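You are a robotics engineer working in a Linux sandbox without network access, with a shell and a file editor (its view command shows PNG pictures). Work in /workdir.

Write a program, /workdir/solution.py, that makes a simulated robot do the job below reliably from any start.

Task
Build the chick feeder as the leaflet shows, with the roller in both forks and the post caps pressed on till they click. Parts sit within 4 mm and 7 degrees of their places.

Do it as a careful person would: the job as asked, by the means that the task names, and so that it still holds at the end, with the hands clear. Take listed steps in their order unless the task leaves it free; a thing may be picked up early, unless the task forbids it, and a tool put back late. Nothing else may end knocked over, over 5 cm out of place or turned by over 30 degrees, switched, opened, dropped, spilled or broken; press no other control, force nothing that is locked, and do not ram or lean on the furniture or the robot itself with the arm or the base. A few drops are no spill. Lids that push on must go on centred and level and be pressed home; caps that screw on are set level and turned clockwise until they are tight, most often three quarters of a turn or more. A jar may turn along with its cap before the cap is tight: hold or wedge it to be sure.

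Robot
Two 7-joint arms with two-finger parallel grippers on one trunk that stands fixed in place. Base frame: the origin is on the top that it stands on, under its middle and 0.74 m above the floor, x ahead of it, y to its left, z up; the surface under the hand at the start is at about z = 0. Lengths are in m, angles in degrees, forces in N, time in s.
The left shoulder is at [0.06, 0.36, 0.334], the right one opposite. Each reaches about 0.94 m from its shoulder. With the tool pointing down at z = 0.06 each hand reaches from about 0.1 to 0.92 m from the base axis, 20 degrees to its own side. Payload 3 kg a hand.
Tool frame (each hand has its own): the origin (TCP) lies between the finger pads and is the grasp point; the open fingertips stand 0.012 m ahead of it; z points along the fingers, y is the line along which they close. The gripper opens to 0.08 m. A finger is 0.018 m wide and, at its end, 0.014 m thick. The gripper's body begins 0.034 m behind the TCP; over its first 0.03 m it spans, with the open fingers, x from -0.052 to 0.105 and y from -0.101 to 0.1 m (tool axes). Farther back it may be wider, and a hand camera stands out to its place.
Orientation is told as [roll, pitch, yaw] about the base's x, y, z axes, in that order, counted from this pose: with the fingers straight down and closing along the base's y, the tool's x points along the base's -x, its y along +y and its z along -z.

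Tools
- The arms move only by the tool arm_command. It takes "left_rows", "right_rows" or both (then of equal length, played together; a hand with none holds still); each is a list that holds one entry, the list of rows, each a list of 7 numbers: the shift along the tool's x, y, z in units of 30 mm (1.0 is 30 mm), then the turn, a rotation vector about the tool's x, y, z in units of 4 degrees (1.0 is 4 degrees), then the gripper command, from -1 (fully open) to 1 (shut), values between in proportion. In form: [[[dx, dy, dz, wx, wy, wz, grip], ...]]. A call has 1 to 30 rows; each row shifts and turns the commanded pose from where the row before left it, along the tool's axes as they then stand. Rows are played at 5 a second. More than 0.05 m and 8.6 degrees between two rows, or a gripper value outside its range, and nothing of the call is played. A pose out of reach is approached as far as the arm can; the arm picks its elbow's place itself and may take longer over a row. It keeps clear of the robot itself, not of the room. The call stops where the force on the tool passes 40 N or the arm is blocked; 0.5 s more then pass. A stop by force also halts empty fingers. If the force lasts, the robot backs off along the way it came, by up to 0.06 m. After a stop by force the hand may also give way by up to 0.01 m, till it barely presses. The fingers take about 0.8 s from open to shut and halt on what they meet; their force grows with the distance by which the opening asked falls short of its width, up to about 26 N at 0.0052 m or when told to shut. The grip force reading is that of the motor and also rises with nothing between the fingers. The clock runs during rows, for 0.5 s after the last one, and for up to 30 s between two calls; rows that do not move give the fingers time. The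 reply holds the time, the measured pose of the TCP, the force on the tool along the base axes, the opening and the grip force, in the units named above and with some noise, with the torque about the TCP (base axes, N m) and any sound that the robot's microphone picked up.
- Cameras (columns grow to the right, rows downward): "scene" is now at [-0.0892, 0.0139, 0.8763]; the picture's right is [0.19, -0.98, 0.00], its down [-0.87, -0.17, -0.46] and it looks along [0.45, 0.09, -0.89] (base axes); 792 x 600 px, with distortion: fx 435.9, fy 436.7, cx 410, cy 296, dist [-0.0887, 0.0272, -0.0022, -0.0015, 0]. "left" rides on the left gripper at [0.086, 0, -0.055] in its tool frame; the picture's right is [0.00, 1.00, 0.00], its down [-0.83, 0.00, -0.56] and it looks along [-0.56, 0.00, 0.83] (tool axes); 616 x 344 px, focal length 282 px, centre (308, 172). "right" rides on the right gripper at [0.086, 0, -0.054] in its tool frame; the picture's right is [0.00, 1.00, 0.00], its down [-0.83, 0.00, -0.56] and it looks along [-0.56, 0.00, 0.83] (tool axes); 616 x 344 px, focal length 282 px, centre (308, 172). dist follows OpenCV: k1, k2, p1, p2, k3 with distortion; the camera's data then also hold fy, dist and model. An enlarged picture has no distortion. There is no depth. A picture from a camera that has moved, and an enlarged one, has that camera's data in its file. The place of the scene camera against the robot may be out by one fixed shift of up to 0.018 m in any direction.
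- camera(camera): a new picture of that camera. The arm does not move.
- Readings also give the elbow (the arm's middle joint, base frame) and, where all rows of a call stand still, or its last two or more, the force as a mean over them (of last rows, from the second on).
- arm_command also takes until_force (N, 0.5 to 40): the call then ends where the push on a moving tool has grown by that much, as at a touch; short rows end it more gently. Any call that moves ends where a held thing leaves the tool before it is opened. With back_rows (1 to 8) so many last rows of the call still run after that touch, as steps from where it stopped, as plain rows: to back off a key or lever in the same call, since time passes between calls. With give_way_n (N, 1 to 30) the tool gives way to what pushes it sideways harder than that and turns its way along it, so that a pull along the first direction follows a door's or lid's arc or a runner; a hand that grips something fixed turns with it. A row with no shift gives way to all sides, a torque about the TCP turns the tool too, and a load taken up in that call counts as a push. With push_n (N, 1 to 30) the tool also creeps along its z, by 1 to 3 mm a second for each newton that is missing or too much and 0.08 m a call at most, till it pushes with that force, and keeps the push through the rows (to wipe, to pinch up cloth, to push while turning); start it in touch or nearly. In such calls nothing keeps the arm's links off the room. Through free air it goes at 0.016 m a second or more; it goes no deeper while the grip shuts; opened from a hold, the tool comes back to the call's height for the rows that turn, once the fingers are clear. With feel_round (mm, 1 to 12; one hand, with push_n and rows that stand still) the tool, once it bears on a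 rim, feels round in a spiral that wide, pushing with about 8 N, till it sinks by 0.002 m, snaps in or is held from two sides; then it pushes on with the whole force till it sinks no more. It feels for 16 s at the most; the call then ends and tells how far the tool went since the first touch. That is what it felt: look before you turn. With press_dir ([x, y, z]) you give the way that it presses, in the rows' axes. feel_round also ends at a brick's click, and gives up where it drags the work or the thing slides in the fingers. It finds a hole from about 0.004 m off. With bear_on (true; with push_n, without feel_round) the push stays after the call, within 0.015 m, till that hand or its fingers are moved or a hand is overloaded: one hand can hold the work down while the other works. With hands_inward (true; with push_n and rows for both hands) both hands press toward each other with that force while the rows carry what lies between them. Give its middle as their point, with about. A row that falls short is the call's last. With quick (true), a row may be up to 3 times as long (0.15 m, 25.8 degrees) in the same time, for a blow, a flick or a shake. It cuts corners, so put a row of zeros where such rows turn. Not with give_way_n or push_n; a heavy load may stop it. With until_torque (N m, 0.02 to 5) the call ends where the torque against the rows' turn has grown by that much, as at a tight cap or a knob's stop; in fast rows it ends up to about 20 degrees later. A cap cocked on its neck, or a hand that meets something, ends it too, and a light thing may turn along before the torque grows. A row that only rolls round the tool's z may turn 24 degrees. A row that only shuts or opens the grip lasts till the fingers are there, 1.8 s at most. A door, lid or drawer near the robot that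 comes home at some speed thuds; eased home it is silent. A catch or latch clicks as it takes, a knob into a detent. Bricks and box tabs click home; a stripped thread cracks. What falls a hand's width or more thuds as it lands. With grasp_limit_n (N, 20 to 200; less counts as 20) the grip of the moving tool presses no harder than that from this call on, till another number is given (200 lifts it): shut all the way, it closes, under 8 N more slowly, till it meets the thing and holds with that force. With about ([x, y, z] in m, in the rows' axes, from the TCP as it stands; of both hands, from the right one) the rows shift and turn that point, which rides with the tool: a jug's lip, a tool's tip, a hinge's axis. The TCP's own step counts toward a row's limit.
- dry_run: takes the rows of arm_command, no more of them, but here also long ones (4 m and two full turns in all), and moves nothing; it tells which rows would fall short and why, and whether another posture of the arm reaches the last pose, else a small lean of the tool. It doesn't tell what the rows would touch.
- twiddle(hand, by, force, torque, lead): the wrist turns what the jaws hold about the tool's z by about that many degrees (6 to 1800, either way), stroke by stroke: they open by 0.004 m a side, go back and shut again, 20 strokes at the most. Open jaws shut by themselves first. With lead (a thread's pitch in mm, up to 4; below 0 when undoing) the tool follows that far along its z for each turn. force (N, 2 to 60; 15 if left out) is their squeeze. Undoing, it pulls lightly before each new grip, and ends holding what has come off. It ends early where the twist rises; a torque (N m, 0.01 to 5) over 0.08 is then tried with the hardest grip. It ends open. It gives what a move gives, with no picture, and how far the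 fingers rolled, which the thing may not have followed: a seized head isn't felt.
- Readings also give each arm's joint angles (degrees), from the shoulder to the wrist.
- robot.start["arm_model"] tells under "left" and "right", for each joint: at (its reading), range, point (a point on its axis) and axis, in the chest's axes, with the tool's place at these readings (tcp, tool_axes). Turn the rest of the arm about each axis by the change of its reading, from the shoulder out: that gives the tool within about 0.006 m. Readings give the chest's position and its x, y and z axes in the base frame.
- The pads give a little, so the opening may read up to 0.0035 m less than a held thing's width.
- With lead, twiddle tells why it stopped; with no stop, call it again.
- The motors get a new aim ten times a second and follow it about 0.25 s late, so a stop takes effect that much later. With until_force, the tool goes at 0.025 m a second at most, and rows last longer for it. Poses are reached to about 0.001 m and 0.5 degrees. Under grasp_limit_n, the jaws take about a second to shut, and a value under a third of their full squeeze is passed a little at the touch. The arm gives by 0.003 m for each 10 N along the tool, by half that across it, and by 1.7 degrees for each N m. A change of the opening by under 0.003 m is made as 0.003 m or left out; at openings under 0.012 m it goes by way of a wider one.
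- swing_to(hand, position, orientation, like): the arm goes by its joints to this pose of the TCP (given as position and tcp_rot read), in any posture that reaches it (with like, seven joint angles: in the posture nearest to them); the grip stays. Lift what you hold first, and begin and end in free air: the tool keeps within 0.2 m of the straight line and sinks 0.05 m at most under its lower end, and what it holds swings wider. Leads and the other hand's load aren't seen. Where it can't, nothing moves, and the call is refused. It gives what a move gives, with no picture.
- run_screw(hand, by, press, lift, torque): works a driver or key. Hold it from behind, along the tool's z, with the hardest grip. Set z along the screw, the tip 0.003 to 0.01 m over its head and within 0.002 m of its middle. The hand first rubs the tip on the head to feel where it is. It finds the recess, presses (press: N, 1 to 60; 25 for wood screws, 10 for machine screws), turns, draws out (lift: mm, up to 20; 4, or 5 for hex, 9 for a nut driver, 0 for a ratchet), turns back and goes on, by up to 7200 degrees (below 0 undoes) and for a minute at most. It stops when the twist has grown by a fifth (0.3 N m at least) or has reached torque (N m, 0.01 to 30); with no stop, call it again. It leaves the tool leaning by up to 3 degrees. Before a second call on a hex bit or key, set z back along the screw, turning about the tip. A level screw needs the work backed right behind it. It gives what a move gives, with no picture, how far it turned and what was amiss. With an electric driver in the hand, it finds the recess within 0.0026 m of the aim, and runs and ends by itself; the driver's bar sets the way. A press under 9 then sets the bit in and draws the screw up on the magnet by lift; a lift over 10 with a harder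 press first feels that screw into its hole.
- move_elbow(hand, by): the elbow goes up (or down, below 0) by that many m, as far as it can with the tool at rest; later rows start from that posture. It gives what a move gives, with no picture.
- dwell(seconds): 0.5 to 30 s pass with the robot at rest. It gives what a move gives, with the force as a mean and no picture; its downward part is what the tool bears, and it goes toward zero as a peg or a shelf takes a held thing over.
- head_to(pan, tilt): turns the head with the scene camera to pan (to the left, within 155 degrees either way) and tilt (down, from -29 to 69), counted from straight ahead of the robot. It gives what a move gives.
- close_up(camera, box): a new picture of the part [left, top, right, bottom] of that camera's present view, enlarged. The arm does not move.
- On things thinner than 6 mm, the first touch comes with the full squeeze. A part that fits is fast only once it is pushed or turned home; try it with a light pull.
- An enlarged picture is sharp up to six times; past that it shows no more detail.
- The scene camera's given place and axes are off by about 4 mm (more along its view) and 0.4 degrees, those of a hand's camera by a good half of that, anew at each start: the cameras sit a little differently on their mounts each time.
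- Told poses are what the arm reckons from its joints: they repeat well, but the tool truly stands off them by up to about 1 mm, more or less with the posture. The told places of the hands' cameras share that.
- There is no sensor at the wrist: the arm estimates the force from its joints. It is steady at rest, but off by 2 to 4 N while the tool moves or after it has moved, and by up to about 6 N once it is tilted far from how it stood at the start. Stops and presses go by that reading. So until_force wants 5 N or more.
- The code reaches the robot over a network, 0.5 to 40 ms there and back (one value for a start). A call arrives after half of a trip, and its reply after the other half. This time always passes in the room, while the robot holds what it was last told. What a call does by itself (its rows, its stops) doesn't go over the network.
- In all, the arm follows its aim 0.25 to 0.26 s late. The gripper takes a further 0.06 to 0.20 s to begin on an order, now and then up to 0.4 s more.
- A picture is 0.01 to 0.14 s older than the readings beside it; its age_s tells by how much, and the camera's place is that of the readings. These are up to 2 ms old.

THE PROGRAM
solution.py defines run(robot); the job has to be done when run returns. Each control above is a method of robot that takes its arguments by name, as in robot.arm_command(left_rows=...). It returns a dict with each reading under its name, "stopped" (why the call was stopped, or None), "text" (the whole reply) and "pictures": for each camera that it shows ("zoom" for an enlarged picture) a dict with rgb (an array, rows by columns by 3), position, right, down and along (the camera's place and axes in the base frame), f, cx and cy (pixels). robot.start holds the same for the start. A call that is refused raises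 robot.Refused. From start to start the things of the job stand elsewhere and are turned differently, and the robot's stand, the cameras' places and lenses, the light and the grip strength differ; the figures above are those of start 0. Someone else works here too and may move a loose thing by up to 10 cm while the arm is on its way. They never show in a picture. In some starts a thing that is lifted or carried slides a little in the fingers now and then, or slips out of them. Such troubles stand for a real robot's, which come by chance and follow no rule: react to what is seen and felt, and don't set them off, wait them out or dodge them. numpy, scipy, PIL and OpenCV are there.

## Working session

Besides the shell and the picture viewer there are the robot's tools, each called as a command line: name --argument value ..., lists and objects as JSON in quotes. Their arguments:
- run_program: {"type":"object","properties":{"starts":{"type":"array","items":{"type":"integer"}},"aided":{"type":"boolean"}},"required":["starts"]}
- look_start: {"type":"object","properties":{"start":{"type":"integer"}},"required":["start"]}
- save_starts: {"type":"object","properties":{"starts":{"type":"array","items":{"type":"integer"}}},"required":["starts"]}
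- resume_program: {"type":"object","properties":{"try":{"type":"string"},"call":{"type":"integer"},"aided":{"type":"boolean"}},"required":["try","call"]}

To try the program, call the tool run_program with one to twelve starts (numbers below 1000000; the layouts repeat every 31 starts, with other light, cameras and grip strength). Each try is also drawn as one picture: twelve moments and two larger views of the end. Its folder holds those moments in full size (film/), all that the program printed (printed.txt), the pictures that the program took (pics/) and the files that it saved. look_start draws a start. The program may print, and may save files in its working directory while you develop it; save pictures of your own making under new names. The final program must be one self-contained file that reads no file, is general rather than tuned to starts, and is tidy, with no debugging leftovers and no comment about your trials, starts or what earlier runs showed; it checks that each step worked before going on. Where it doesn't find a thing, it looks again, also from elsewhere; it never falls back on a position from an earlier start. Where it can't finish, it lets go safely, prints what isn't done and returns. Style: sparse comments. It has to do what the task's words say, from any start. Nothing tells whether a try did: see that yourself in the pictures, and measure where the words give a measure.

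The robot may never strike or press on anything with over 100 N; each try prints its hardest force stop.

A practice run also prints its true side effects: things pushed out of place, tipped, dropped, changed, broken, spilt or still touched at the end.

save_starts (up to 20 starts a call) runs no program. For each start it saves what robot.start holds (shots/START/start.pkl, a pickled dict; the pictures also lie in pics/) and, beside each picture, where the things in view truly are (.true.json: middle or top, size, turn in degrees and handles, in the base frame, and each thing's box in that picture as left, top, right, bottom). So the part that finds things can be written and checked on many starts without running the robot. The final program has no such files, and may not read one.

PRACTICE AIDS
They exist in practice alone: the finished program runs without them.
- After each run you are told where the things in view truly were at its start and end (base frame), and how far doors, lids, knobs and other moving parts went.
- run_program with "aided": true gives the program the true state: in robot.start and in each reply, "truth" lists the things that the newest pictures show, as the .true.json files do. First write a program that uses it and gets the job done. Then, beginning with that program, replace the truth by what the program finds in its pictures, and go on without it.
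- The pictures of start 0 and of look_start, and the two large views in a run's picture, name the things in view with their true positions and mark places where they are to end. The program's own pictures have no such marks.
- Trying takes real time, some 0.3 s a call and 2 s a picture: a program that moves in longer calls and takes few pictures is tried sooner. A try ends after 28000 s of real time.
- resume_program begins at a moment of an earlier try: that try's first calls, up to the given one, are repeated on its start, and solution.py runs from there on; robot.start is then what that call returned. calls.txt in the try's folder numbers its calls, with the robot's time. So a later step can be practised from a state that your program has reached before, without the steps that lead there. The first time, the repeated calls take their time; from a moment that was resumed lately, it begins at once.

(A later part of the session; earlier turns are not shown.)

View /workdir/dev/m.png

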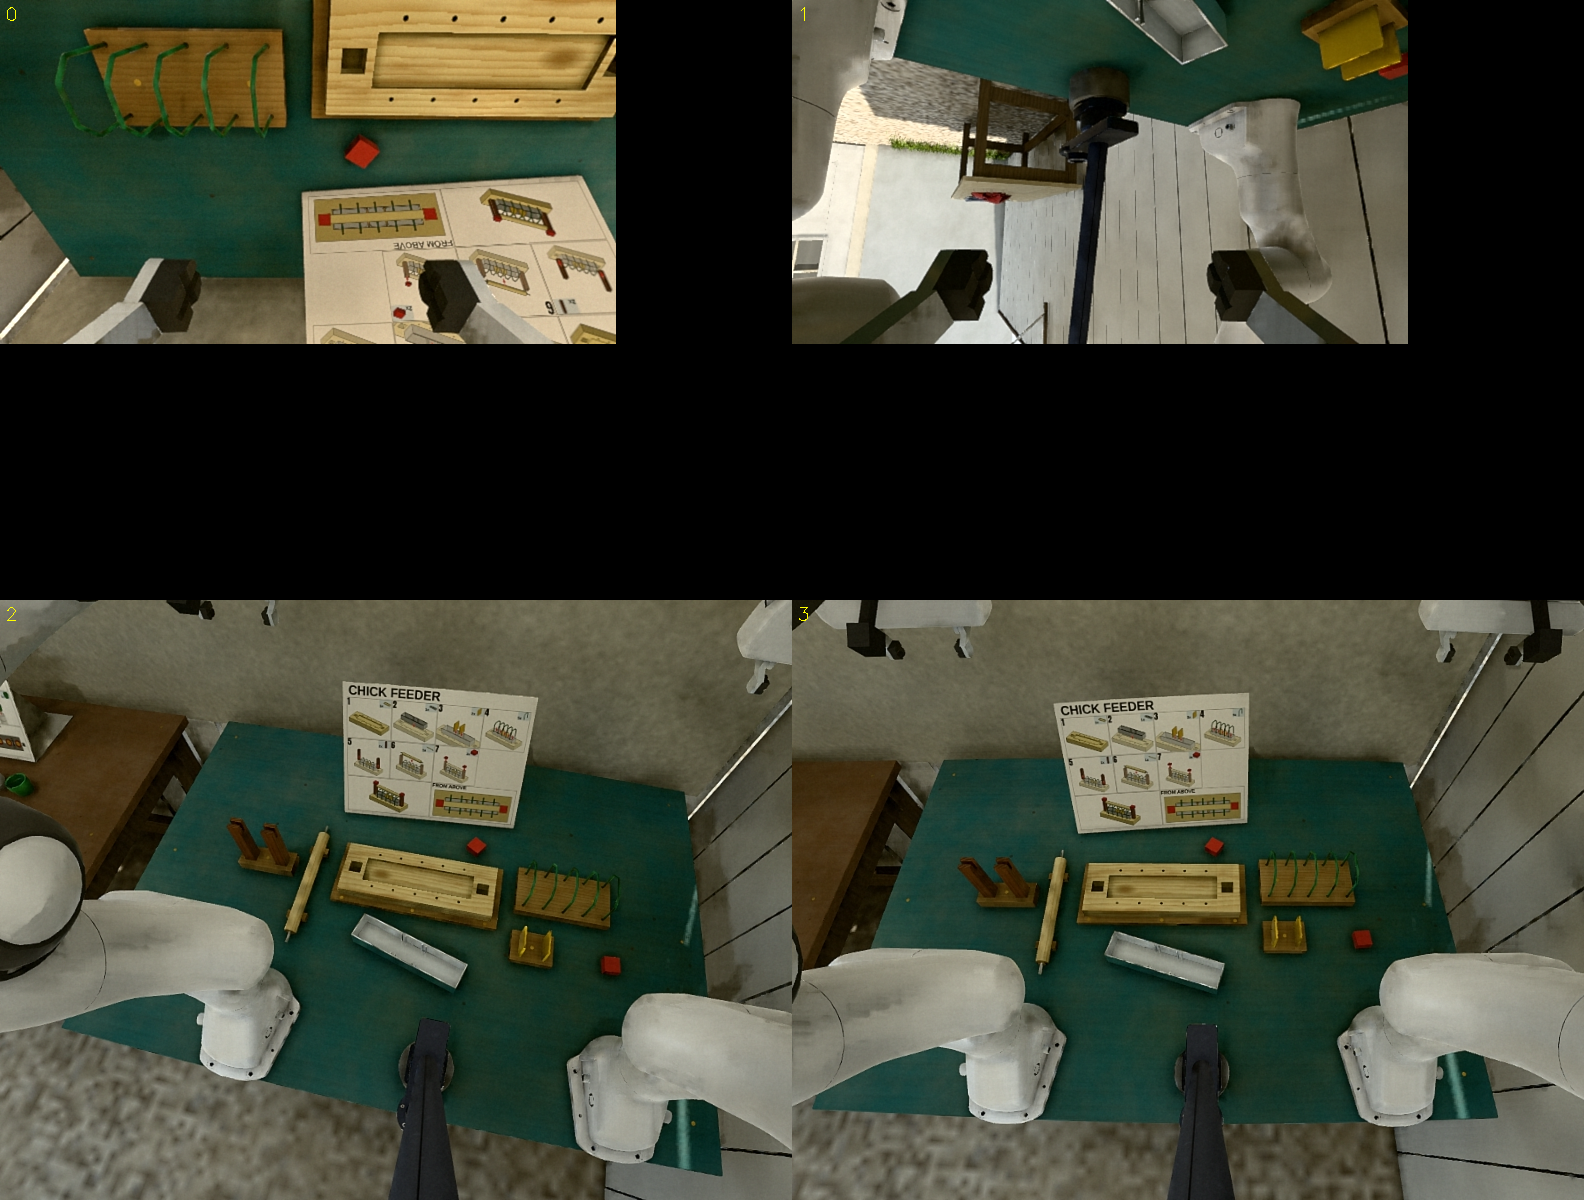

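```bash
cd /workdir && ls -la . src dev runs && cat src/a_head.py src/b_shapes.py
```

```text
.:
total 72
drwxr-xr-x  8 agent agent  4096 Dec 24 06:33 .
drwxr-xr-x 22 root  root   4096 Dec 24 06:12 ..
drwxr-xr-x  2 agent agent  4096 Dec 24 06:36 dev
drwxr-xr-x  2 agent agent  4096 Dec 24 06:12 pics
drwxr-xr-x  7 agent agent  4096 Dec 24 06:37 runs
drwxr-xr-x 42 agent agent  4096 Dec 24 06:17 shots
-rw-r--r--  1 agent agent 33066 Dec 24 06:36 solution.py
drwxr-xr-x  2 agent agent  4096 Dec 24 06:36 src
drwxr-xr-x  3 agent agent  4096 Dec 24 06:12 start0

dev:
total 6912
drwxr-xr-x 2 agent agent    4096 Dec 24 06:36 .
drwxr-xr-x 8 agent agent    4096 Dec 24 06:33 ..
-rw-r--r-- 1 agent agent    2776 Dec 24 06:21 exlib.py
-rw-r--r-- 1 agent agent    1046 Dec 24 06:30 load.py
-rw-r--r-- 1 agent agent 1879010 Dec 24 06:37 m.png
-rw-r--r-- 1 agent agent 2453744 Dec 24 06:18 m1.png
-rw-r--r-- 1 agent agent 1072420 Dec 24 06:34 m2.png
-rw-r--r-- 1 agent agent 1600237 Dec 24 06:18 m3.png
-rw-r--r-- 1 agent agent     483 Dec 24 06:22 ml.py
-rw-r--r-- 1 agent agent     750 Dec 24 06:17 mont.py
-rw-r--r-- 1 agent agent     348 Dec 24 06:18 mp.py
-rw-r--r-- 1 agent agent     709 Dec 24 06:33 plot.py
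-rw-r--r-- 1 agent agent    1462 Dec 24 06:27 rect.py
-rw-r--r-- 1 agent agent    1086 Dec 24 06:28 t1.py
-rw-r--r-- 1 agent agent    1147 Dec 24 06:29 t2.py
-rw-r--r-- 1 agent agent    3407 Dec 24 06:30 t3.py
-rw-r--r-- 1 agent agent    1913 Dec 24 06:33 t4.py
-rw-r--r-- 1 agent agent    1516 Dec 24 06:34 t5.py
-rw-r--r-- 1 agent agent     700 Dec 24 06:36 t6.py
-rw-r--r-- 1 agent agent    1223 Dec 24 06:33 truth.py

runs:
total 28
drwxr-xr-x 7 agent agent 4096 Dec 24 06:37 .
drwxr-xr-x 8 agent agent 4096 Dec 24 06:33 ..
drwxr-xr-x 3 agent agent 4096 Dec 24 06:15 002_start1
drwxr-xr-x 4 agent agent 4096 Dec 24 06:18 004_start36
drwxr-xr-x 4 agent agent 4096 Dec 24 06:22 005_start0
drwxr-xr-x 4 agent agent 4096 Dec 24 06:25 006_start0
drwxr-xr-x 4 agent agent 4096 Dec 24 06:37 007_start0

src:
total 40
drwxr-xr-x 2 agent agent  4096 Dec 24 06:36 .
drwxr-xr-x 8 agent agent  4096 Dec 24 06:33 ..
-rw-r--r-- 1 agent agent  2311 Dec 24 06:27 a_head.py
-rw-r--r-- 1 agent agent  8178 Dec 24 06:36 b_shapes.py
-rw-r--r-- 1 agent agent 10459 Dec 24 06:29 c_vision.py
-rw-r--r-- 1 agent agent  6983 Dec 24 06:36 d_kin.py
"""Builds the chick feeder: trough, dividers, hoops, posts, roller, caps.

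Poses are 4x4 matrices in the base frame. Parts are found by colour, located by fitting
their edges to pictures, and measured again in the fingers just before they go in.
"""
import itertools

import cv2
import numpy as np
from scipy.spatial.transform import Rotation

MM = 0.001
DEG = np.pi / 180
HANDS = ("left", "right")
UP = np.array([0.0, 0.0, 1.0])


class Trouble(Exception):
    """A step did not work out."""


# ---------------------------------------------------------------- poses

def pose(position=(0, 0, 0), rotation=None):
    T = np.eye(4)
    T[:3, 3] = position
    if rotation is not None:
        T[:3, :3] = rotation
    return T


def turn(vector):
    return Rotation.from_rotvec(vector).as_matrix()


def spin(x=0.0, y=0.0, z=0.0):
    return pose(rotation=Rotation.from_euler("xyz", [x, y, z], degrees=True).as_matrix())


def shift(x=0.0, y=0.0, z=0.0):
    return pose((x, y, z))


def inverse(T):
    return pose(-T[:3, :3].T @ T[:3, 3], T[:3, :3].T)


def carry(T, points):
    return np.asarray(points, float) @ T[:3, :3].T + T[:3, 3]


def nudged(T, delta):
    """T shifted by delta[:3] and turned about its own origin by delta[3:], in base axes."""
    return pose(T[:3, 3] + delta[:3], turn(delta[3:]) @ T[:3, :3])


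def offset(A, B):
    """The nudge that takes A to B."""
    return np.r_[B[:3, 3] - A[:3, 3], Rotation.from_matrix(B[:3, :3] @ A[:3, :3].T).as_rotvec()]


def apart(A, B):
    """Distance in m and angle in degrees between two poses."""
    d = offset(A, B)
    return np.linalg.norm(d[:3]), np.linalg.norm(d[3:]) / DEG


def unit(v):
    v = np.asarray(v, float)
    return v / np.maximum(np.linalg.norm(v, axis=-1, keepdims=True), 1e-12)


def spread(mm, degrees, axes=None):
    """Covariance of a pose from its standard deviations along and about the given axes."""
    C = np.diag(np.r_[np.broadcast_to(mm, 3) * MM, np.broadcast_to(degrees, 3) * DEG] ** 2)
    if axes is None:
        return C
    A = np.kron(np.eye(2), axes[:3, :3])
    return A @ C @ A.T


def lever(arm):
    """Takes a nudge about one point to the same motion about the point that lies arm from it."""
    A = np.eye(6)
    A[:3, 3:] = np.cross(np.eye(3), arm).T
    return A


POINTING_DOWN = spin(y=180)


# ---------------------------------------------------------------- shapes

def box(x, y, z):
    """A box from its extents in mm; one number stands for plus and minus that much."""
    span = np.array([(-e, e) if np.isscalar(e) else sorted(e) for e in (x, y, z)], float) * MM
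    return span.mean(1), (span[:, 1] - span[:, 0]) / 2


def box_edges(solid):
    middle, half = solid
    corners = [np.array(s) for s in itertools.product((-1, 1), repeat=3)]
    return [(middle + half * a, middle + half * b)
            for a, b in itertools.combinations(corners, 2) if np.abs(a - b).sum() == 2]


def outline(points, closed=True):
    points = np.array(points, float) * MM
    return list(zip(points, np.roll(points, -1, 0)))[:None if closed else -1]


def rectangle(x, y, z, at=0.0):
    return outline([(at + a * x, b * y, z) for a, b in ((-1, -1), (1, -1), (1, 1), (-1, 1))])


def circle(x, y, z, radius):
    angles = np.arange(10) * np.pi / 5
    radius /= np.cos(np.pi / 10)
    return outline([(x + radius * np.cos(a), y + radius * np.sin(a), z) for a in angles])


def along(a, b, step, margin=0.0):
    length = np.linalg.norm(b - a)
    count = max(1, int(round(length / step)))
    margin = min(margin / length, 0.3)
    return a + np.outer(margin + (1 - 2 * margin) * (np.arange(count) + 0.5) / count, b - a)


class Shape:
    """A part as boxes and round rods, with the edges that show in a picture."""

    def __init__(self, name, boxes=(), rods=(), edges=(), twins=(), step=4 * MM):
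        self.name, self.boxes, self.rods = name, list(boxes), list(rods)
        self.twins = [np.eye(4)] + list(twins)
        lines = [(a, b, 0.0) for a, b in edges] + [(a, b, s * r) for a, b, r in rods for s in (-1, 1)]
        spots = [along(a, b, step, 0.5 * MM + abs(r) / 2) for a, b, r in lines]
        self.line = np.concatenate([[i] * len(s) for i, s in enumerate(spots)] or [[]]).astype(int)
        self.spots = np.vstack(spots or [np.zeros((0, 3))])
        self.tangent = np.array([unit(b - a) for a, b, _ in lines]).reshape(-1, 3)[self.line]
        self.radius = np.array([r for _, _, r in lines])[self.line]
        self.run = np.array([np.linalg.norm(b - a) / len(s) for (a, b, _), s in zip(lines, spots)])[self.line]

        self.blocks = [(pose(middle), half) for middle, half in self.boxes]
        for a, b, r in self.rods:
            x = unit(b - a)
            y = unit(np.cross(np.eye(3)[np.argmin(np.abs(x))], x))
            frame = pose((a + b) / 2, np.column_stack([x, y, np.cross(x, y)]))
            self.blocks.append((frame, np.array([np.linalg.norm(b - a) / 2, r, r])))
        signs = np.array(list(itertools.product((-1, 1), repeat=3)))
        self.corners = np.vstack([carry(frame, signs * half) for frame, half in self.blocks])
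        self.middle = (self.corners.min(0) + self.corners.max(0)) / 2
        self.half = np.ptp(self.corners, axis=0) / 2


HOOP_AT = np.arange(-2, 3) * 48.0
HOOP_SPAN = 41.0
DIVIDER_AT = (-24.0, 24.0)
POST_AT = (-143.0, 143.0)
BASE_HEIGHT = 38 * MM
HALF_TURN = [spin(z=180)]


def base_shape():
    """Origin in the middle of the top face, x along the board."""
    edges = rectangle(170, 60, 0) + rectangle(120.8, 28.8, 0)
    for x in POST_AT:
        edges += rectangle(13.4, 13.4, 0, at=x)
    for x, y in itertools.product(HOOP_AT, (-HOOP_SPAN, HOOP_SPAN)):
        edges += circle(x, y, 0, 3.0)
    return Shape("base", [box(170, 60, (-38, 0))], edges=edges, twins=HALF_TURN, step=6 * MM)


def trough_shape():
    """Origin in the middle of the underside, x along it."""
    boxes = [box(120, 28, (0, 2))]
    edges = box_edges(box(120, 28, (0, 40))) + rectangle(117.8, 25.8, 40)
    for s in (-1, 1):
        boxes += [box(120, (25.8 * s, 28 * s), (0, 40)), box((117.8 * s, 120 * s), 28, (0, 40))]
        for x, k in itertools.product(DIVIDER_AT, (-1, 1)):
            rib = [(3.25, 25.8), (3.25, 21.3), (5.5, 21.3), (5.5, 25.8)]
            edges += outline([(x + k * a, s * b, 38.2) for a, b in rib], closed=False)
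    return Shape("trough", boxes, edges=edges, twins=HALF_TURN, step=5 * MM)


def divider_shape():
    """Origin in the middle of the lower edge, x through the plate."""
    plate = box(2.5, 25, (0, 58))
    over = shift(z=58 * MM) @ spin(x=180)
    return Shape("divider", [plate], edges=box_edges(plate), twins=HALF_TURN + [over, over @ spin(z=180)],
                 step=2.5 * MM)


def hoop_shape():
    """Origin between the tips of the legs, y from leg to leg."""
    half = [(0, HOOP_SPAN, 0), (0, HOOP_SPAN, 72), (0, 21.2, 91.5)]
    path = [(x, -y, z) for x, y, z in half] + half[::-1]
    return Shape("hoop", rods=[(a, b, 2.45 * MM) for a, b in outline(path, closed=False)], twins=HALF_TURN,
                 step=3 * MM)


def post_shape():
    """Origin in the middle of the foot, x along the slot of the fork."""
    slot, root = 4.0, 119.0
    boxes = [box(13, 13, (0, root))] + [box(13, (slot * s, 13 * s), (root, 145)) for s in (-1, 1)]
    face = [(-13, 0), (13, 0), (13, 145), (slot, 145), (slot, root), (-slot, root), (-slot, 145), (-13, 145)]
    edges = [e for x in (-13, 13) for e in outline([(x, y, z) for y, z in face])]
    edges += [e for y, z in face for e in outline([(-13, y, z), (13, y, z)], closed=False)]
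    return Shape("post", boxes, edges=edges, twins=HALF_TURN, step=3 * MM)


def roller_shape():
    """Origin in the middle, x along the axle."""
    def rod(a, b, radius):
        return np.array([a, 0, 0]) * MM, np.array([b, 0, 0]) * MM, radius * MM

    return Shape("roller", rods=[rod(-128.5, 128.5, 13), rod(-153, -128.5, 3), rod(128.5, 153, 3)], twins=HALF_TURN)


def cap_shape():
    """Origin in the middle of the open underside."""
    lid = box(17, 17, (0, 18))
    return Shape("cap", [lid], edges=box_edges(lid), twins=[spin(z=a) for a in (90, 180, 270)], step=2 * MM)


BASE, TROUGH, DIVIDER, HOOP = base_shape(), trough_shape(), divider_shape(), hoop_shape()
POST, ROLLER, CAP = post_shape(), roller_shape(), cap_shape()


class Solids:
    """Boxes in the room, for lines of sight and for clearance."""

    def __init__(self, placed=()):
        blocks = [(T @ frame, half) for shape, T in placed for frame, half in shape.blocks]
        self.axes = np.array([T[:3, :3] for T, _ in blocks]).reshape(-1, 3, 3)
        self.middle = np.array([T[:3, 3] for T, _ in blocks]).reshape(-1, 3)
        self.half = np.array([half for _, half in blocks]).reshape(-1, 3)

    def local(self, points):
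        return (points[None] - self.middle[:, None]) @ self.axes

    def hide(self, eye, points, grow=0.0):
        """Which of the points cannot be seen from the eye."""
        start = self.local(eye[None])
        way = self.local(points) - start
        way[np.abs(way) < 1e-9] = 1e-9
        half = self.half[:, None] + grow
        near, far = (-half - start) / way, (half - start) / way
        enter, leave = np.minimum(near, far).max(2), np.maximum(near, far).min(2)
        return ((enter < leave) & (enter < 1) & (leave > 0)).any(0)

    def distance(self, points):
        """From each point to the nearest box; below zero inside one."""
        if not len(self.half):
            return np.full(len(points), 1.0)
        beyond = np.abs(self.local(points)) - self.half[:, None]
        return (np.linalg.norm(np.maximum(beyond, 0), axis=2) + np.minimum(beyond.max(2), 0)).min(0)

    def gap(self, other):
        """A lower bound of the distance between two sets of boxes."""
        between = other.middle[None] - self.middle[:, None]
        reach = np.linalg.norm(self.half, axis=1)[:, None] + np.linalg.norm(other.half, axis=1)
        rough = np.linalg.norm(between, axis=2) - reach
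        i, j = np.nonzero(rough < 0.06)
        if not len(i):
            return 0.06
        A, B = self.axes[i].transpose(0, 2, 1), other.axes[j].transpose(0, 2, 1)
        crossed = unit(np.cross(A[:, :, None], B[:, None]).reshape(-1, 9, 3) + 1e-9)
        ways = np.concatenate([A, B, crossed], 1)
        gaps = (np.abs(ways @ between[i, j, :, None]) - np.abs(ways @ self.axes[i]) @ self.half[i, :, None]
                - np.abs(ways @ other.axes[j]) @ other.half[j, :, None])
        return min(gaps.max(1).min(), 0.06)
```

```bash
cd /workdir && cat src/c_vision.py src/d_kin.py
```

```text
# ---------------------------------------------------------------- pictures and edge fitting

GAMMA = 2.2


class View:
    """A picture without distortion, with its camera's pose and what stood in the way."""

    def __init__(self, picture, camera, mend=None, blockers=()):
        self.camera, self.blockers = camera, list(blockers)
        self.f, self.centre = picture["f"], np.array([picture["cx"], picture["cy"]])
        rgb = np.ascontiguousarray(picture["rgb"])
        if "dist" in picture:
            lens = np.array([[self.f, 0, self.centre[0]], [0, picture["fy"], self.centre[1]], [0, 0, 1]])
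            plain = lens.copy()
            plain[1, 1] = self.f
            rgb = cv2.undistort(rgb, lens, np.asarray(picture["dist"], float), None, plain)
        self.rgb = rgb
        self.size = np.array(rgb.shape[1::-1])
        axes = np.column_stack([picture[k] for k in ("right", "down", "along")])
        self.told = pose(picture["position"], Rotation.from_matrix(axes).as_matrix())
        self.T = self.told if mend is None else self.told @ mend
        self._smooth = None

    @property
    def eye(self):
        return self.T[:3, 3]

    def project(self, points):
        local = (np.asarray(points, float) - self.eye) @ self.T[:3, :3]
        depth = np.maximum(local[..., 2], 1e-4)
        return local[..., :2] / depth[..., None] * self.f + self.centre - 0.5, depth

    def rays(self, pixels):
        flat = (np.asarray(pixels, float) + 0.5 - self.centre) / self.f
        return np.concatenate([flat, np.ones_like(flat[..., :1])], -1) @ self.T[:3, :3].T

    def at_height(self, pixels, z):
        rays = self.rays(pixels)
        return self.eye + rays * ((z - self.eye[2]) / np.minimum(rays[..., 2:], -1e-3))

    def shows(self, pixels, margin=2):
        return ((pixels > margin) & (pixels < self.size - 1 - margin)).all(-1)

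    def sample(self, pixels):
        """Brightness and two colour differences at a grid of pixels."""
        if self._smooth is None:
            mix = np.array([[0.3, 0.5, 0.2], [0.9, -0.9, 0.0], [0.3, 0.3, -0.6]], np.float32)
            self._smooth = cv2.GaussianBlur((self.rgb.astype(np.float32) / 255) ** GAMMA, (0, 0), 0.8) @ mix.T
        pixels = pixels.astype(np.float32)
        return cv2.remap(self._smooth, pixels[..., 0], pixels[..., 1], cv2.INTER_LINEAR,
                         borderMode=cv2.BORDER_REPLICATE)


class Edges:
    """The colour steps that pictures show across the visible edges of a shape at one pose."""

    PEAKS = 5

    def __init__(self, shape, T, views, cov, others=()):
        own, rest = Solids([(shape, T)]), list(others)
        found = [self.gather(shape, T, view, cov, own, Solids(rest + view.blockers)) for view in views]
        counts = [len(f[0]) for f in found]
        self.view = np.repeat(np.arange(len(views)), counts)
        self.slope, self.steps, self.strength, self.grain, self.weight, self.line, self.points = (
            np.concatenate(column) for column in zip(*found))

    def gather(self, shape, T, view, cov, own, rest):
        points, tangent = carry(T, shape.spots), shape.tangent @ T[:3, :3].T
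        normal = unit(np.cross(tangent, points - view.eye))
        points = points + normal * shape.radius[:, None]
        normal = unit(np.cross(tangent, points - view.eye))
        sight = unit(points - view.eye)
        pixels, depth = view.project(points)
        length = np.linalg.norm(np.cross(tangent, sight), axis=1)
        keep = view.shows(pixels) & (length > 0.15)
        index = np.flatnonzero(keep)
        probe = points[index] + (normal * np.sign(shape.radius)[:, None] - 2 * sight)[index] * (
            0.42 * np.abs(shape.radius[index, None]))
        index = index[~own.hide(view.eye, probe, -0.15 * MM) & ~rest.hide(view.eye, points[index] - sight[index] * MM)]
        if not len(index):
            empty = np.zeros((0, self.PEAKS))
            return np.zeros((0, 6)), empty, empty, empty[:, 0], empty[:, 0], np.zeros(0, int), np.zeros((0, 3))
        points, tangent, normal, pixels = points[index], tangent[index], normal[index], pixels[index]

        lengthwise = (view.project(points + tangent * 1e-4)[0] - pixels) / 1e-4
        across = unit(lengthwise)[:, ::-1] * (1, -1)
        scale = (((view.project(points + normal * 1e-4)[0] - pixels) / 1e-4) * across).sum(1)
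        across, scale = across * np.sign(scale)[:, None], np.abs(scale)
        slope = np.hstack([normal, np.cross(points - T[:3, 3], normal)])
        reach = np.clip((3 * np.sqrt(((slope @ cov) * slope).sum(1)) + 0.7 * MM) * scale, 4, 120)
        ticks = np.arange(-int(reach.max()) - 2, int(reach.max()) + 3)

        line = pixels[:, None] + ticks[None, :, None] * across[:, None]
        stride = lengthwise * np.minimum(shape.run[index], 12 / np.linalg.norm(lengthwise, axis=1))[:, None]
        profile = np.mean([view.sample(line + k * stride[:, None]) for k in (-0.4, -0.2, 0, 0.2, 0.4)], axis=0)
        change = np.linalg.norm(profile[:, 2:] - profile[:, :-2], axis=2) / 2
        light = GAMMA * (cv2.blur(profile[:, 1:-1, 0], (9, 1)) ** (1 / GAMMA) + 0.1) ** GAMMA
        left, middle, right = change[:, :-2], change[:, 1:-1], change[:, 2:]
        contrast = (middle / light[:, 1:-1]) ** 2
        peak = (middle > left) & (middle >= right) & (np.abs(ticks[2:-2]) <= reach[:, None]) & view.shows(line[:, 2:-2], 1)
        strength = np.where(peak, contrast / (contrast + 0.035 ** 2), 0)
        place = ticks[2:-2] + np.clip(0.5 * (left - right) / np.minimum(left - 2 * middle + right, -1e-6), -0.5, 0.5)
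        best = np.argsort(-strength, axis=1)[:, :self.PEAKS]
        steps = np.take_along_axis(place, best, 1) / scale[:, None]
        grain = np.hypot(0.12 * MM, 0.4 / scale)
        seen = shape.run[index] * length[index]
        weight = seen / np.sqrt(np.bincount(shape.line[index], seen)[shape.line[index]] * 10 * MM)
        return slope, steps, np.take_along_axis(strength, best, 1), grain, weight, shape.line[index], points

    def match(self, deltas, blur):
        """For each nudge and edge spot: the step that suits best, and how well."""
        miss = self.steps[None] - (deltas @ self.slope.T)[..., None]
        width = np.hypot(blur, 1.5 * self.grain)[None, :, None]
        fit = self.strength[None] * np.exp(-0.5 * (miss / width).astype(np.float32) ** 2)
        best = fit.argmax(2)[..., None]
        return np.take_along_axis(miss, best, 2)[..., 0], np.take_along_axis(fit, best, 2)[..., 0]

    def solve(self, starts, blurs, mean, information):
        deltas = starts
        outer = (self.slope[:, :, None] * self.slope[:, None]).reshape(-1, 36)
        for blur in blurs:
            miss, fit = self.match(deltas, blur)
            weight = fit * self.weight / (self.grain ** 2 + blur ** 2)
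            known = (weight @ outer).reshape(-1, 6, 6) + information
            pull = (weight * miss) @ self.slope + (mean - deltas) @ information
            deltas = deltas + np.linalg.solve(known, pull[..., None])[..., 0]
        score = self.match(deltas, blurs[-1])[1] @ self.weight
        score -= 0.05 * (((deltas - mean) @ information) * (deltas - mean)).sum(1)
        return deltas, score, known


class Fit:
    """The pose of a shape that suits the pictures best, from a guess and its covariance.

    `support` is the share of its visible edges that the pictures confirm.
    """

    def __init__(self, shape, guess, cov, views, others=(), tries=120):
        self.T, self.cov, self.support, self.seen = guess, cov, 0.0, 0.0
        self.supports = np.zeros(len(views))
        information = np.linalg.inv(cov)
        noise = np.random.default_rng(0).standard_normal((tries, 6))
        noise[0] = 0
        for share, count in ((1.0, tries), (0.3, tries // 3), (0.05, 1)):
            edges = Edges(shape, self.T, views, cov * share ** 2, others)
            if len(edges.weight) < 4:
                return
            reach = np.sqrt(((edges.slope @ cov) * edges.slope).sum(1).mean()) * share
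            starts = noise[:max(count, 1)] @ np.linalg.cholesky(cov).T * share
            mean = offset(self.T, guess)
            deltas, score, _ = edges.solve(starts, [0.5 * reach, 0.35 * reach, 0.25 * reach, 0.15 * reach], mean, information)
            deltas = deltas[np.argsort(-score)[:12]]
            deltas, score, known = edges.solve(deltas, [0.1 * reach, 0.05 * reach, 0, 0, 0], mean, information)
            best = score.argmax()
            self.T, self.cov = nudged(self.T, deltas[best]), np.linalg.inv(known[best])
        self.miss, self.fit = (a[0] for a in edges.match(deltas[best][None], 0.25 * MM))
        self.edges, self.seen = edges, edges.weight.sum()
        self.support = self.fit @ edges.weight / self.seen
        shares = np.bincount(edges.view, edges.weight, len(views))
        self.supports = np.bincount(edges.view, self.fit * edges.weight, len(views)) / np.maximum(shares, 1e-9)


class Mounts:
    """How the cameras truly sit and where the base is, from every sighting of the base so far."""

    CAMERAS = ("left", "right", "scene")

    def __init__(self):
        self.sightings = []
        self.mend = {camera: np.eye(4) for camera in self.CAMERAS}
        self.base = None

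    def add(self, view, fit):
        seen = view.told @ inverse(view.T) @ fit.T
        self.sightings.append((view.camera, view.told, seen, fit.cov))
        level = pose((*seen[:2, 3], BASE_HEIGHT)) @ spin(z=np.arctan2(seen[1, 0], seen[0, 0]) / DEG)
        priors = [spread(1.8, 0.25), spread(1.8, 0.25), spread(12, 0.7), spread((100, 100, 0.5), (0.03, 0.03, 10))]
        known, pull = np.zeros((24, 24)), np.zeros(24)
        for i, prior in enumerate(priors):
            known[6 * i:6 * i + 6, 6 * i:6 * i + 6] = np.linalg.inv(prior)
        for camera, told, seen, cov in self.sightings:
            arm = lever(seen[:3, 3] - told[:3, 3])
            slope = np.zeros((6, 24))
            i = 6 * self.CAMERAS.index(camera)
            slope[:, i:i + 6] = -arm @ np.kron(np.eye(2), told[:3, :3])
            slope[:, 18:] = np.eye(6)
            weight = np.linalg.inv(4 * cov + arm @ spread(0.4, 0.06) @ arm.T)
            known += slope.T @ weight @ slope
            pull += slope.T @ weight @ offset(level, seen)
        solution = np.linalg.solve(known, pull).reshape(4, 6)
        self.mend = {camera: nudged(np.eye(4), delta) for camera, delta in zip(self.CAMERAS, solution)}
        self.base = nudged(level, solution[3])


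# ---------------------------------------------------------------- the arms' geometry

CAMERA = pose((0.0855, 0, -0.0545), np.array([[0, -0.8273, -0.5617], [1, 0, 0], [0, -0.5617, 0.8273]]))
PALM = Shape("palm", [box(22, 103, (-64, -33)), box(32, 103, (-108, -64)), box((-54, -20), 18, (-80, -40)),
                      box(25, 92, (-148, -108)), box(44, 44, (-200, -100))])
BOOM = Shape("boom", [box((74, 110), 17, (-84, -48)), box((20, 80), 8, (-100, -66))])
FINGER = Shape("finger", [box(9, (0, 14), (-9, 12)), box(10, (6, 20), (-20, -9)), box(11, (10, 27), (-34, -20))])
FOOT = Shape("foot", [box((-155, 75), 100, (0, 25)), box((-150, 72), 75, (0, 145))])
MAST = Shape("mast", [box(52, 52, (0, 110)), box((-90, 66), 42, (90, 170)), box((-60, 25), 25, (0, 800)),
                      box((-150, 60), 80, (780, 950))])


def hand_at(T, width, boom=True):
    fingers = [(FINGER, T @ side @ shift(y=width / 2)) for side in (np.eye(4), HALF_TURN[0])]
    return fingers + [(PALM, T)] + [(BOOM, T)] * boom


def rolls(axis, angles):
    """Rotations about one axis, or one axis each, by many angles."""
    return Rotation.from_rotvec(axis * np.asarray(angles)[:, None]).as_matrix()


def dot(a, b):
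    return (a * b).sum(-1)


def angle_about(axis, u, v):
    return np.arctan2(dot(axis, np.cross(u, v)), dot(u, v) - dot(axis, u) * dot(axis, v))


def angles_for(axis, u, v, value):
    """The two turns of u about the axis after which u . v has that value; NaN where there are none."""
    fixed = dot(axis, u) * dot(axis, v)
    ratio = (value - fixed) / np.maximum(np.hypot(dot(axis, np.cross(u, v)), dot(u, v) - fixed), 1e-9)
    swing = np.where(np.abs(ratio) <= 1, np.arccos(np.clip(ratio, -1, 1)), np.nan)
    return angle_about(axis, u, v)[:, None] + swing[:, None] * (-1, 1)


class Arm:
    """Forward and inverse kinematics of one arm, with balls that wrap its links. Angles in degrees."""

    def __init__(self, model, chest):
        self.at = np.array(model["at"], float)
        self.low, self.high = np.array(model["range"], float).T
        self.point = carry(chest, model["point"])
        self.axis = unit(np.array(model["axis"]) @ chest[:3, :3].T)
        self.tool = chest @ pose(model["tcp"], Rotation.from_matrix(np.array(model["tool_axes"]).T).as_matrix())
        shoulder, top, elbow, wrist = self.point[[0, 2, 3, 4]]
        back = self.axis[4] * np.sign(self.axis[4] @ (elbow - wrist))
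        balls = [(0, shoulder - UP * d, 0.06) for d in (0.16, 0.09)]
        balls += [(1, shoulder + self.axis[1] * d, 0.066) for d in (-0.06, 0, 0.06)]
        balls += [(1, shoulder + (top - shoulder) * k, 0.06) for k in (0.3, 0.55, 0.8)]
        self.trunk = len(balls)
        balls += [(2, elbow + self.axis[3] * d, 0.062) for d in (-0.05, 0.05)]
        balls += [(3, wrist + back * d, 0.06) for d in (0.34, 0.27, 0.2)]
        self.wrist = len(balls)
        balls += [(4, wrist + back * d + self.axis[5] * s, 0.048) for d in (0.13, 0.06, 0) for s in (-0.06, 0.06)]
        balls += [(5, wrist, 0.055)] + [(6, carry(self.tool, (0, 0, z)), 0.052) for z in (-0.25, -0.2)]
        self.link, self.ball, self.radius = (np.array(column) for column in zip(*balls))

    def links(self, q):
        R, t, motions = np.tile(np.eye(3), (len(q), 1, 1)), np.zeros((len(q), 3)), []
        for point, axis, angle in zip(self.point, self.axis, ((q - self.at) * DEG).T):
            step = rolls(axis, angle)
            t = t + (R @ (point - step @ point)[..., None])[..., 0]
            R = R @ step
            motions.append((R, t))
        return np.stack([R for R, _ in motions], 1), np.stack([t for _, t in motions], 1)

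    def tools(self, q):
        R, t = self.links(q)
        return [pose(shift_, turn_) @ self.tool for turn_, shift_ in zip(R[:, 6], t[:, 6])]

    def balls(self, q):
        R, t = self.links(q)
        return (R[:, self.link] @ self.ball[..., None])[..., 0] + t[:, self.link]

    def postures(self, T, last=None):
        """Joint angles that put the tool at T: all of them, for each given angle of the last joint."""
        a, (shoulder, elbow, wrist, flange) = self.axis, self.point[[0, 3, 4, 6]]
        last = np.arange(self.low[6] + 2, self.high[6], 3.0) if last is None else last
        moved = T @ inverse(self.tool)
        undo = rolls(a[6], (self.at[6] - last) * DEG)
        s = {"q7": (last - self.at[6]) * DEG, "hand": moved[:3, :3] @ undo,
             "reach": carry(moved, undo @ (wrist - flange) + flange) - shoulder}

        def branch(name, angles):
            rows, columns = np.nonzero(np.isfinite(angles))
            s.update({key: value[rows] for key, value in s.items()})
            s[name] = angles[rows, columns]
            return len(rows)

        fore, upper = wrist - elbow, shoulder - elbow
        value = (fore @ fore + upper @ upper - dot(s["reach"], s["reach"])) / 2
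        if not branch("q4", angles_for(a[3], np.tile(fore, (len(last), 1)), upper, value)):
            return np.zeros((0, 7))
        s["bend"] = rolls(a[3], s["q4"])
        bent, way = unit(s["bend"] @ fore - upper), unit(s["reach"])
        hinge = unit(np.cross(bent, way))
        s["aim"] = rolls(hinge, angle_about(hinge, bent, way))
        if not branch("swivel", angles_for(way, s["aim"] @ s["bend"] @ a[4], s["hand"] @ a[5], a[4] @ a[5])):
            return np.zeros((0, 7))
        s["arm"] = rolls(unit(s["reach"]), s["swivel"]) @ s["aim"]
        lean = np.clip(s["arm"] @ a[2] @ a[0], -0.999999, 0.999999)
        if not branch("q2", angles_for(a[1], np.tile(a[2], (len(lean), 1)), a[0], lean)):
            return np.zeros((0, 7))
        second = rolls(a[1], s["q2"])
        q1 = angle_about(a[0], second @ a[2], s["arm"] @ a[2])
        q3 = angle_about(a[2], a[1], (rolls(a[0], q1) @ second).transpose(0, 2, 1) @ s["arm"] @ a[1])
        rest = (s["arm"] @ s["bend"]).transpose(0, 2, 1) @ s["hand"]
        q5 = angle_about(a[4], a[5], rest @ a[5])
        q6 = angle_about(a[5], a[4], rolls(a[4], -q5) @ rest @ a[4])
        q = np.column_stack([q1, s["q2"], q3, s["q4"], q5, q6, s["q7"]]) / DEG + self.at
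        q = (q - self.low) % 360 + self.low
        return q[self.slack(q).min(1) > 1.5]

    def slack(self, q):
        return np.minimum(q - self.low, self.high - q)

    def strain(self, q):
        """Low for postures well inside the joints' ranges, with the elbow up and the wrist plain."""
        tight = np.maximum(0, 1 - self.slack(q) / (35, 25, 35, 15, 35, 25, 30))
        return 4 * (tight ** 2).sum(1) + (q[:, 2] / 90) ** 2 + (q[:, 4] / 120) ** 2 + (q[:, 0] / 170) ** 2

    def follow(self, q, T):
        """The posture at T that the arm would slip into from q nearby, or None."""
        options = self.postures(T, q[6] + np.arange(-24.0, 25.0))
        if not len(options):
            return None
        change = np.abs(options - q)
        best = np.argmin(((change / 25) ** 2).sum(1) + self.strain(options))
        return options[best] if change[best].max() < 40 else None
```

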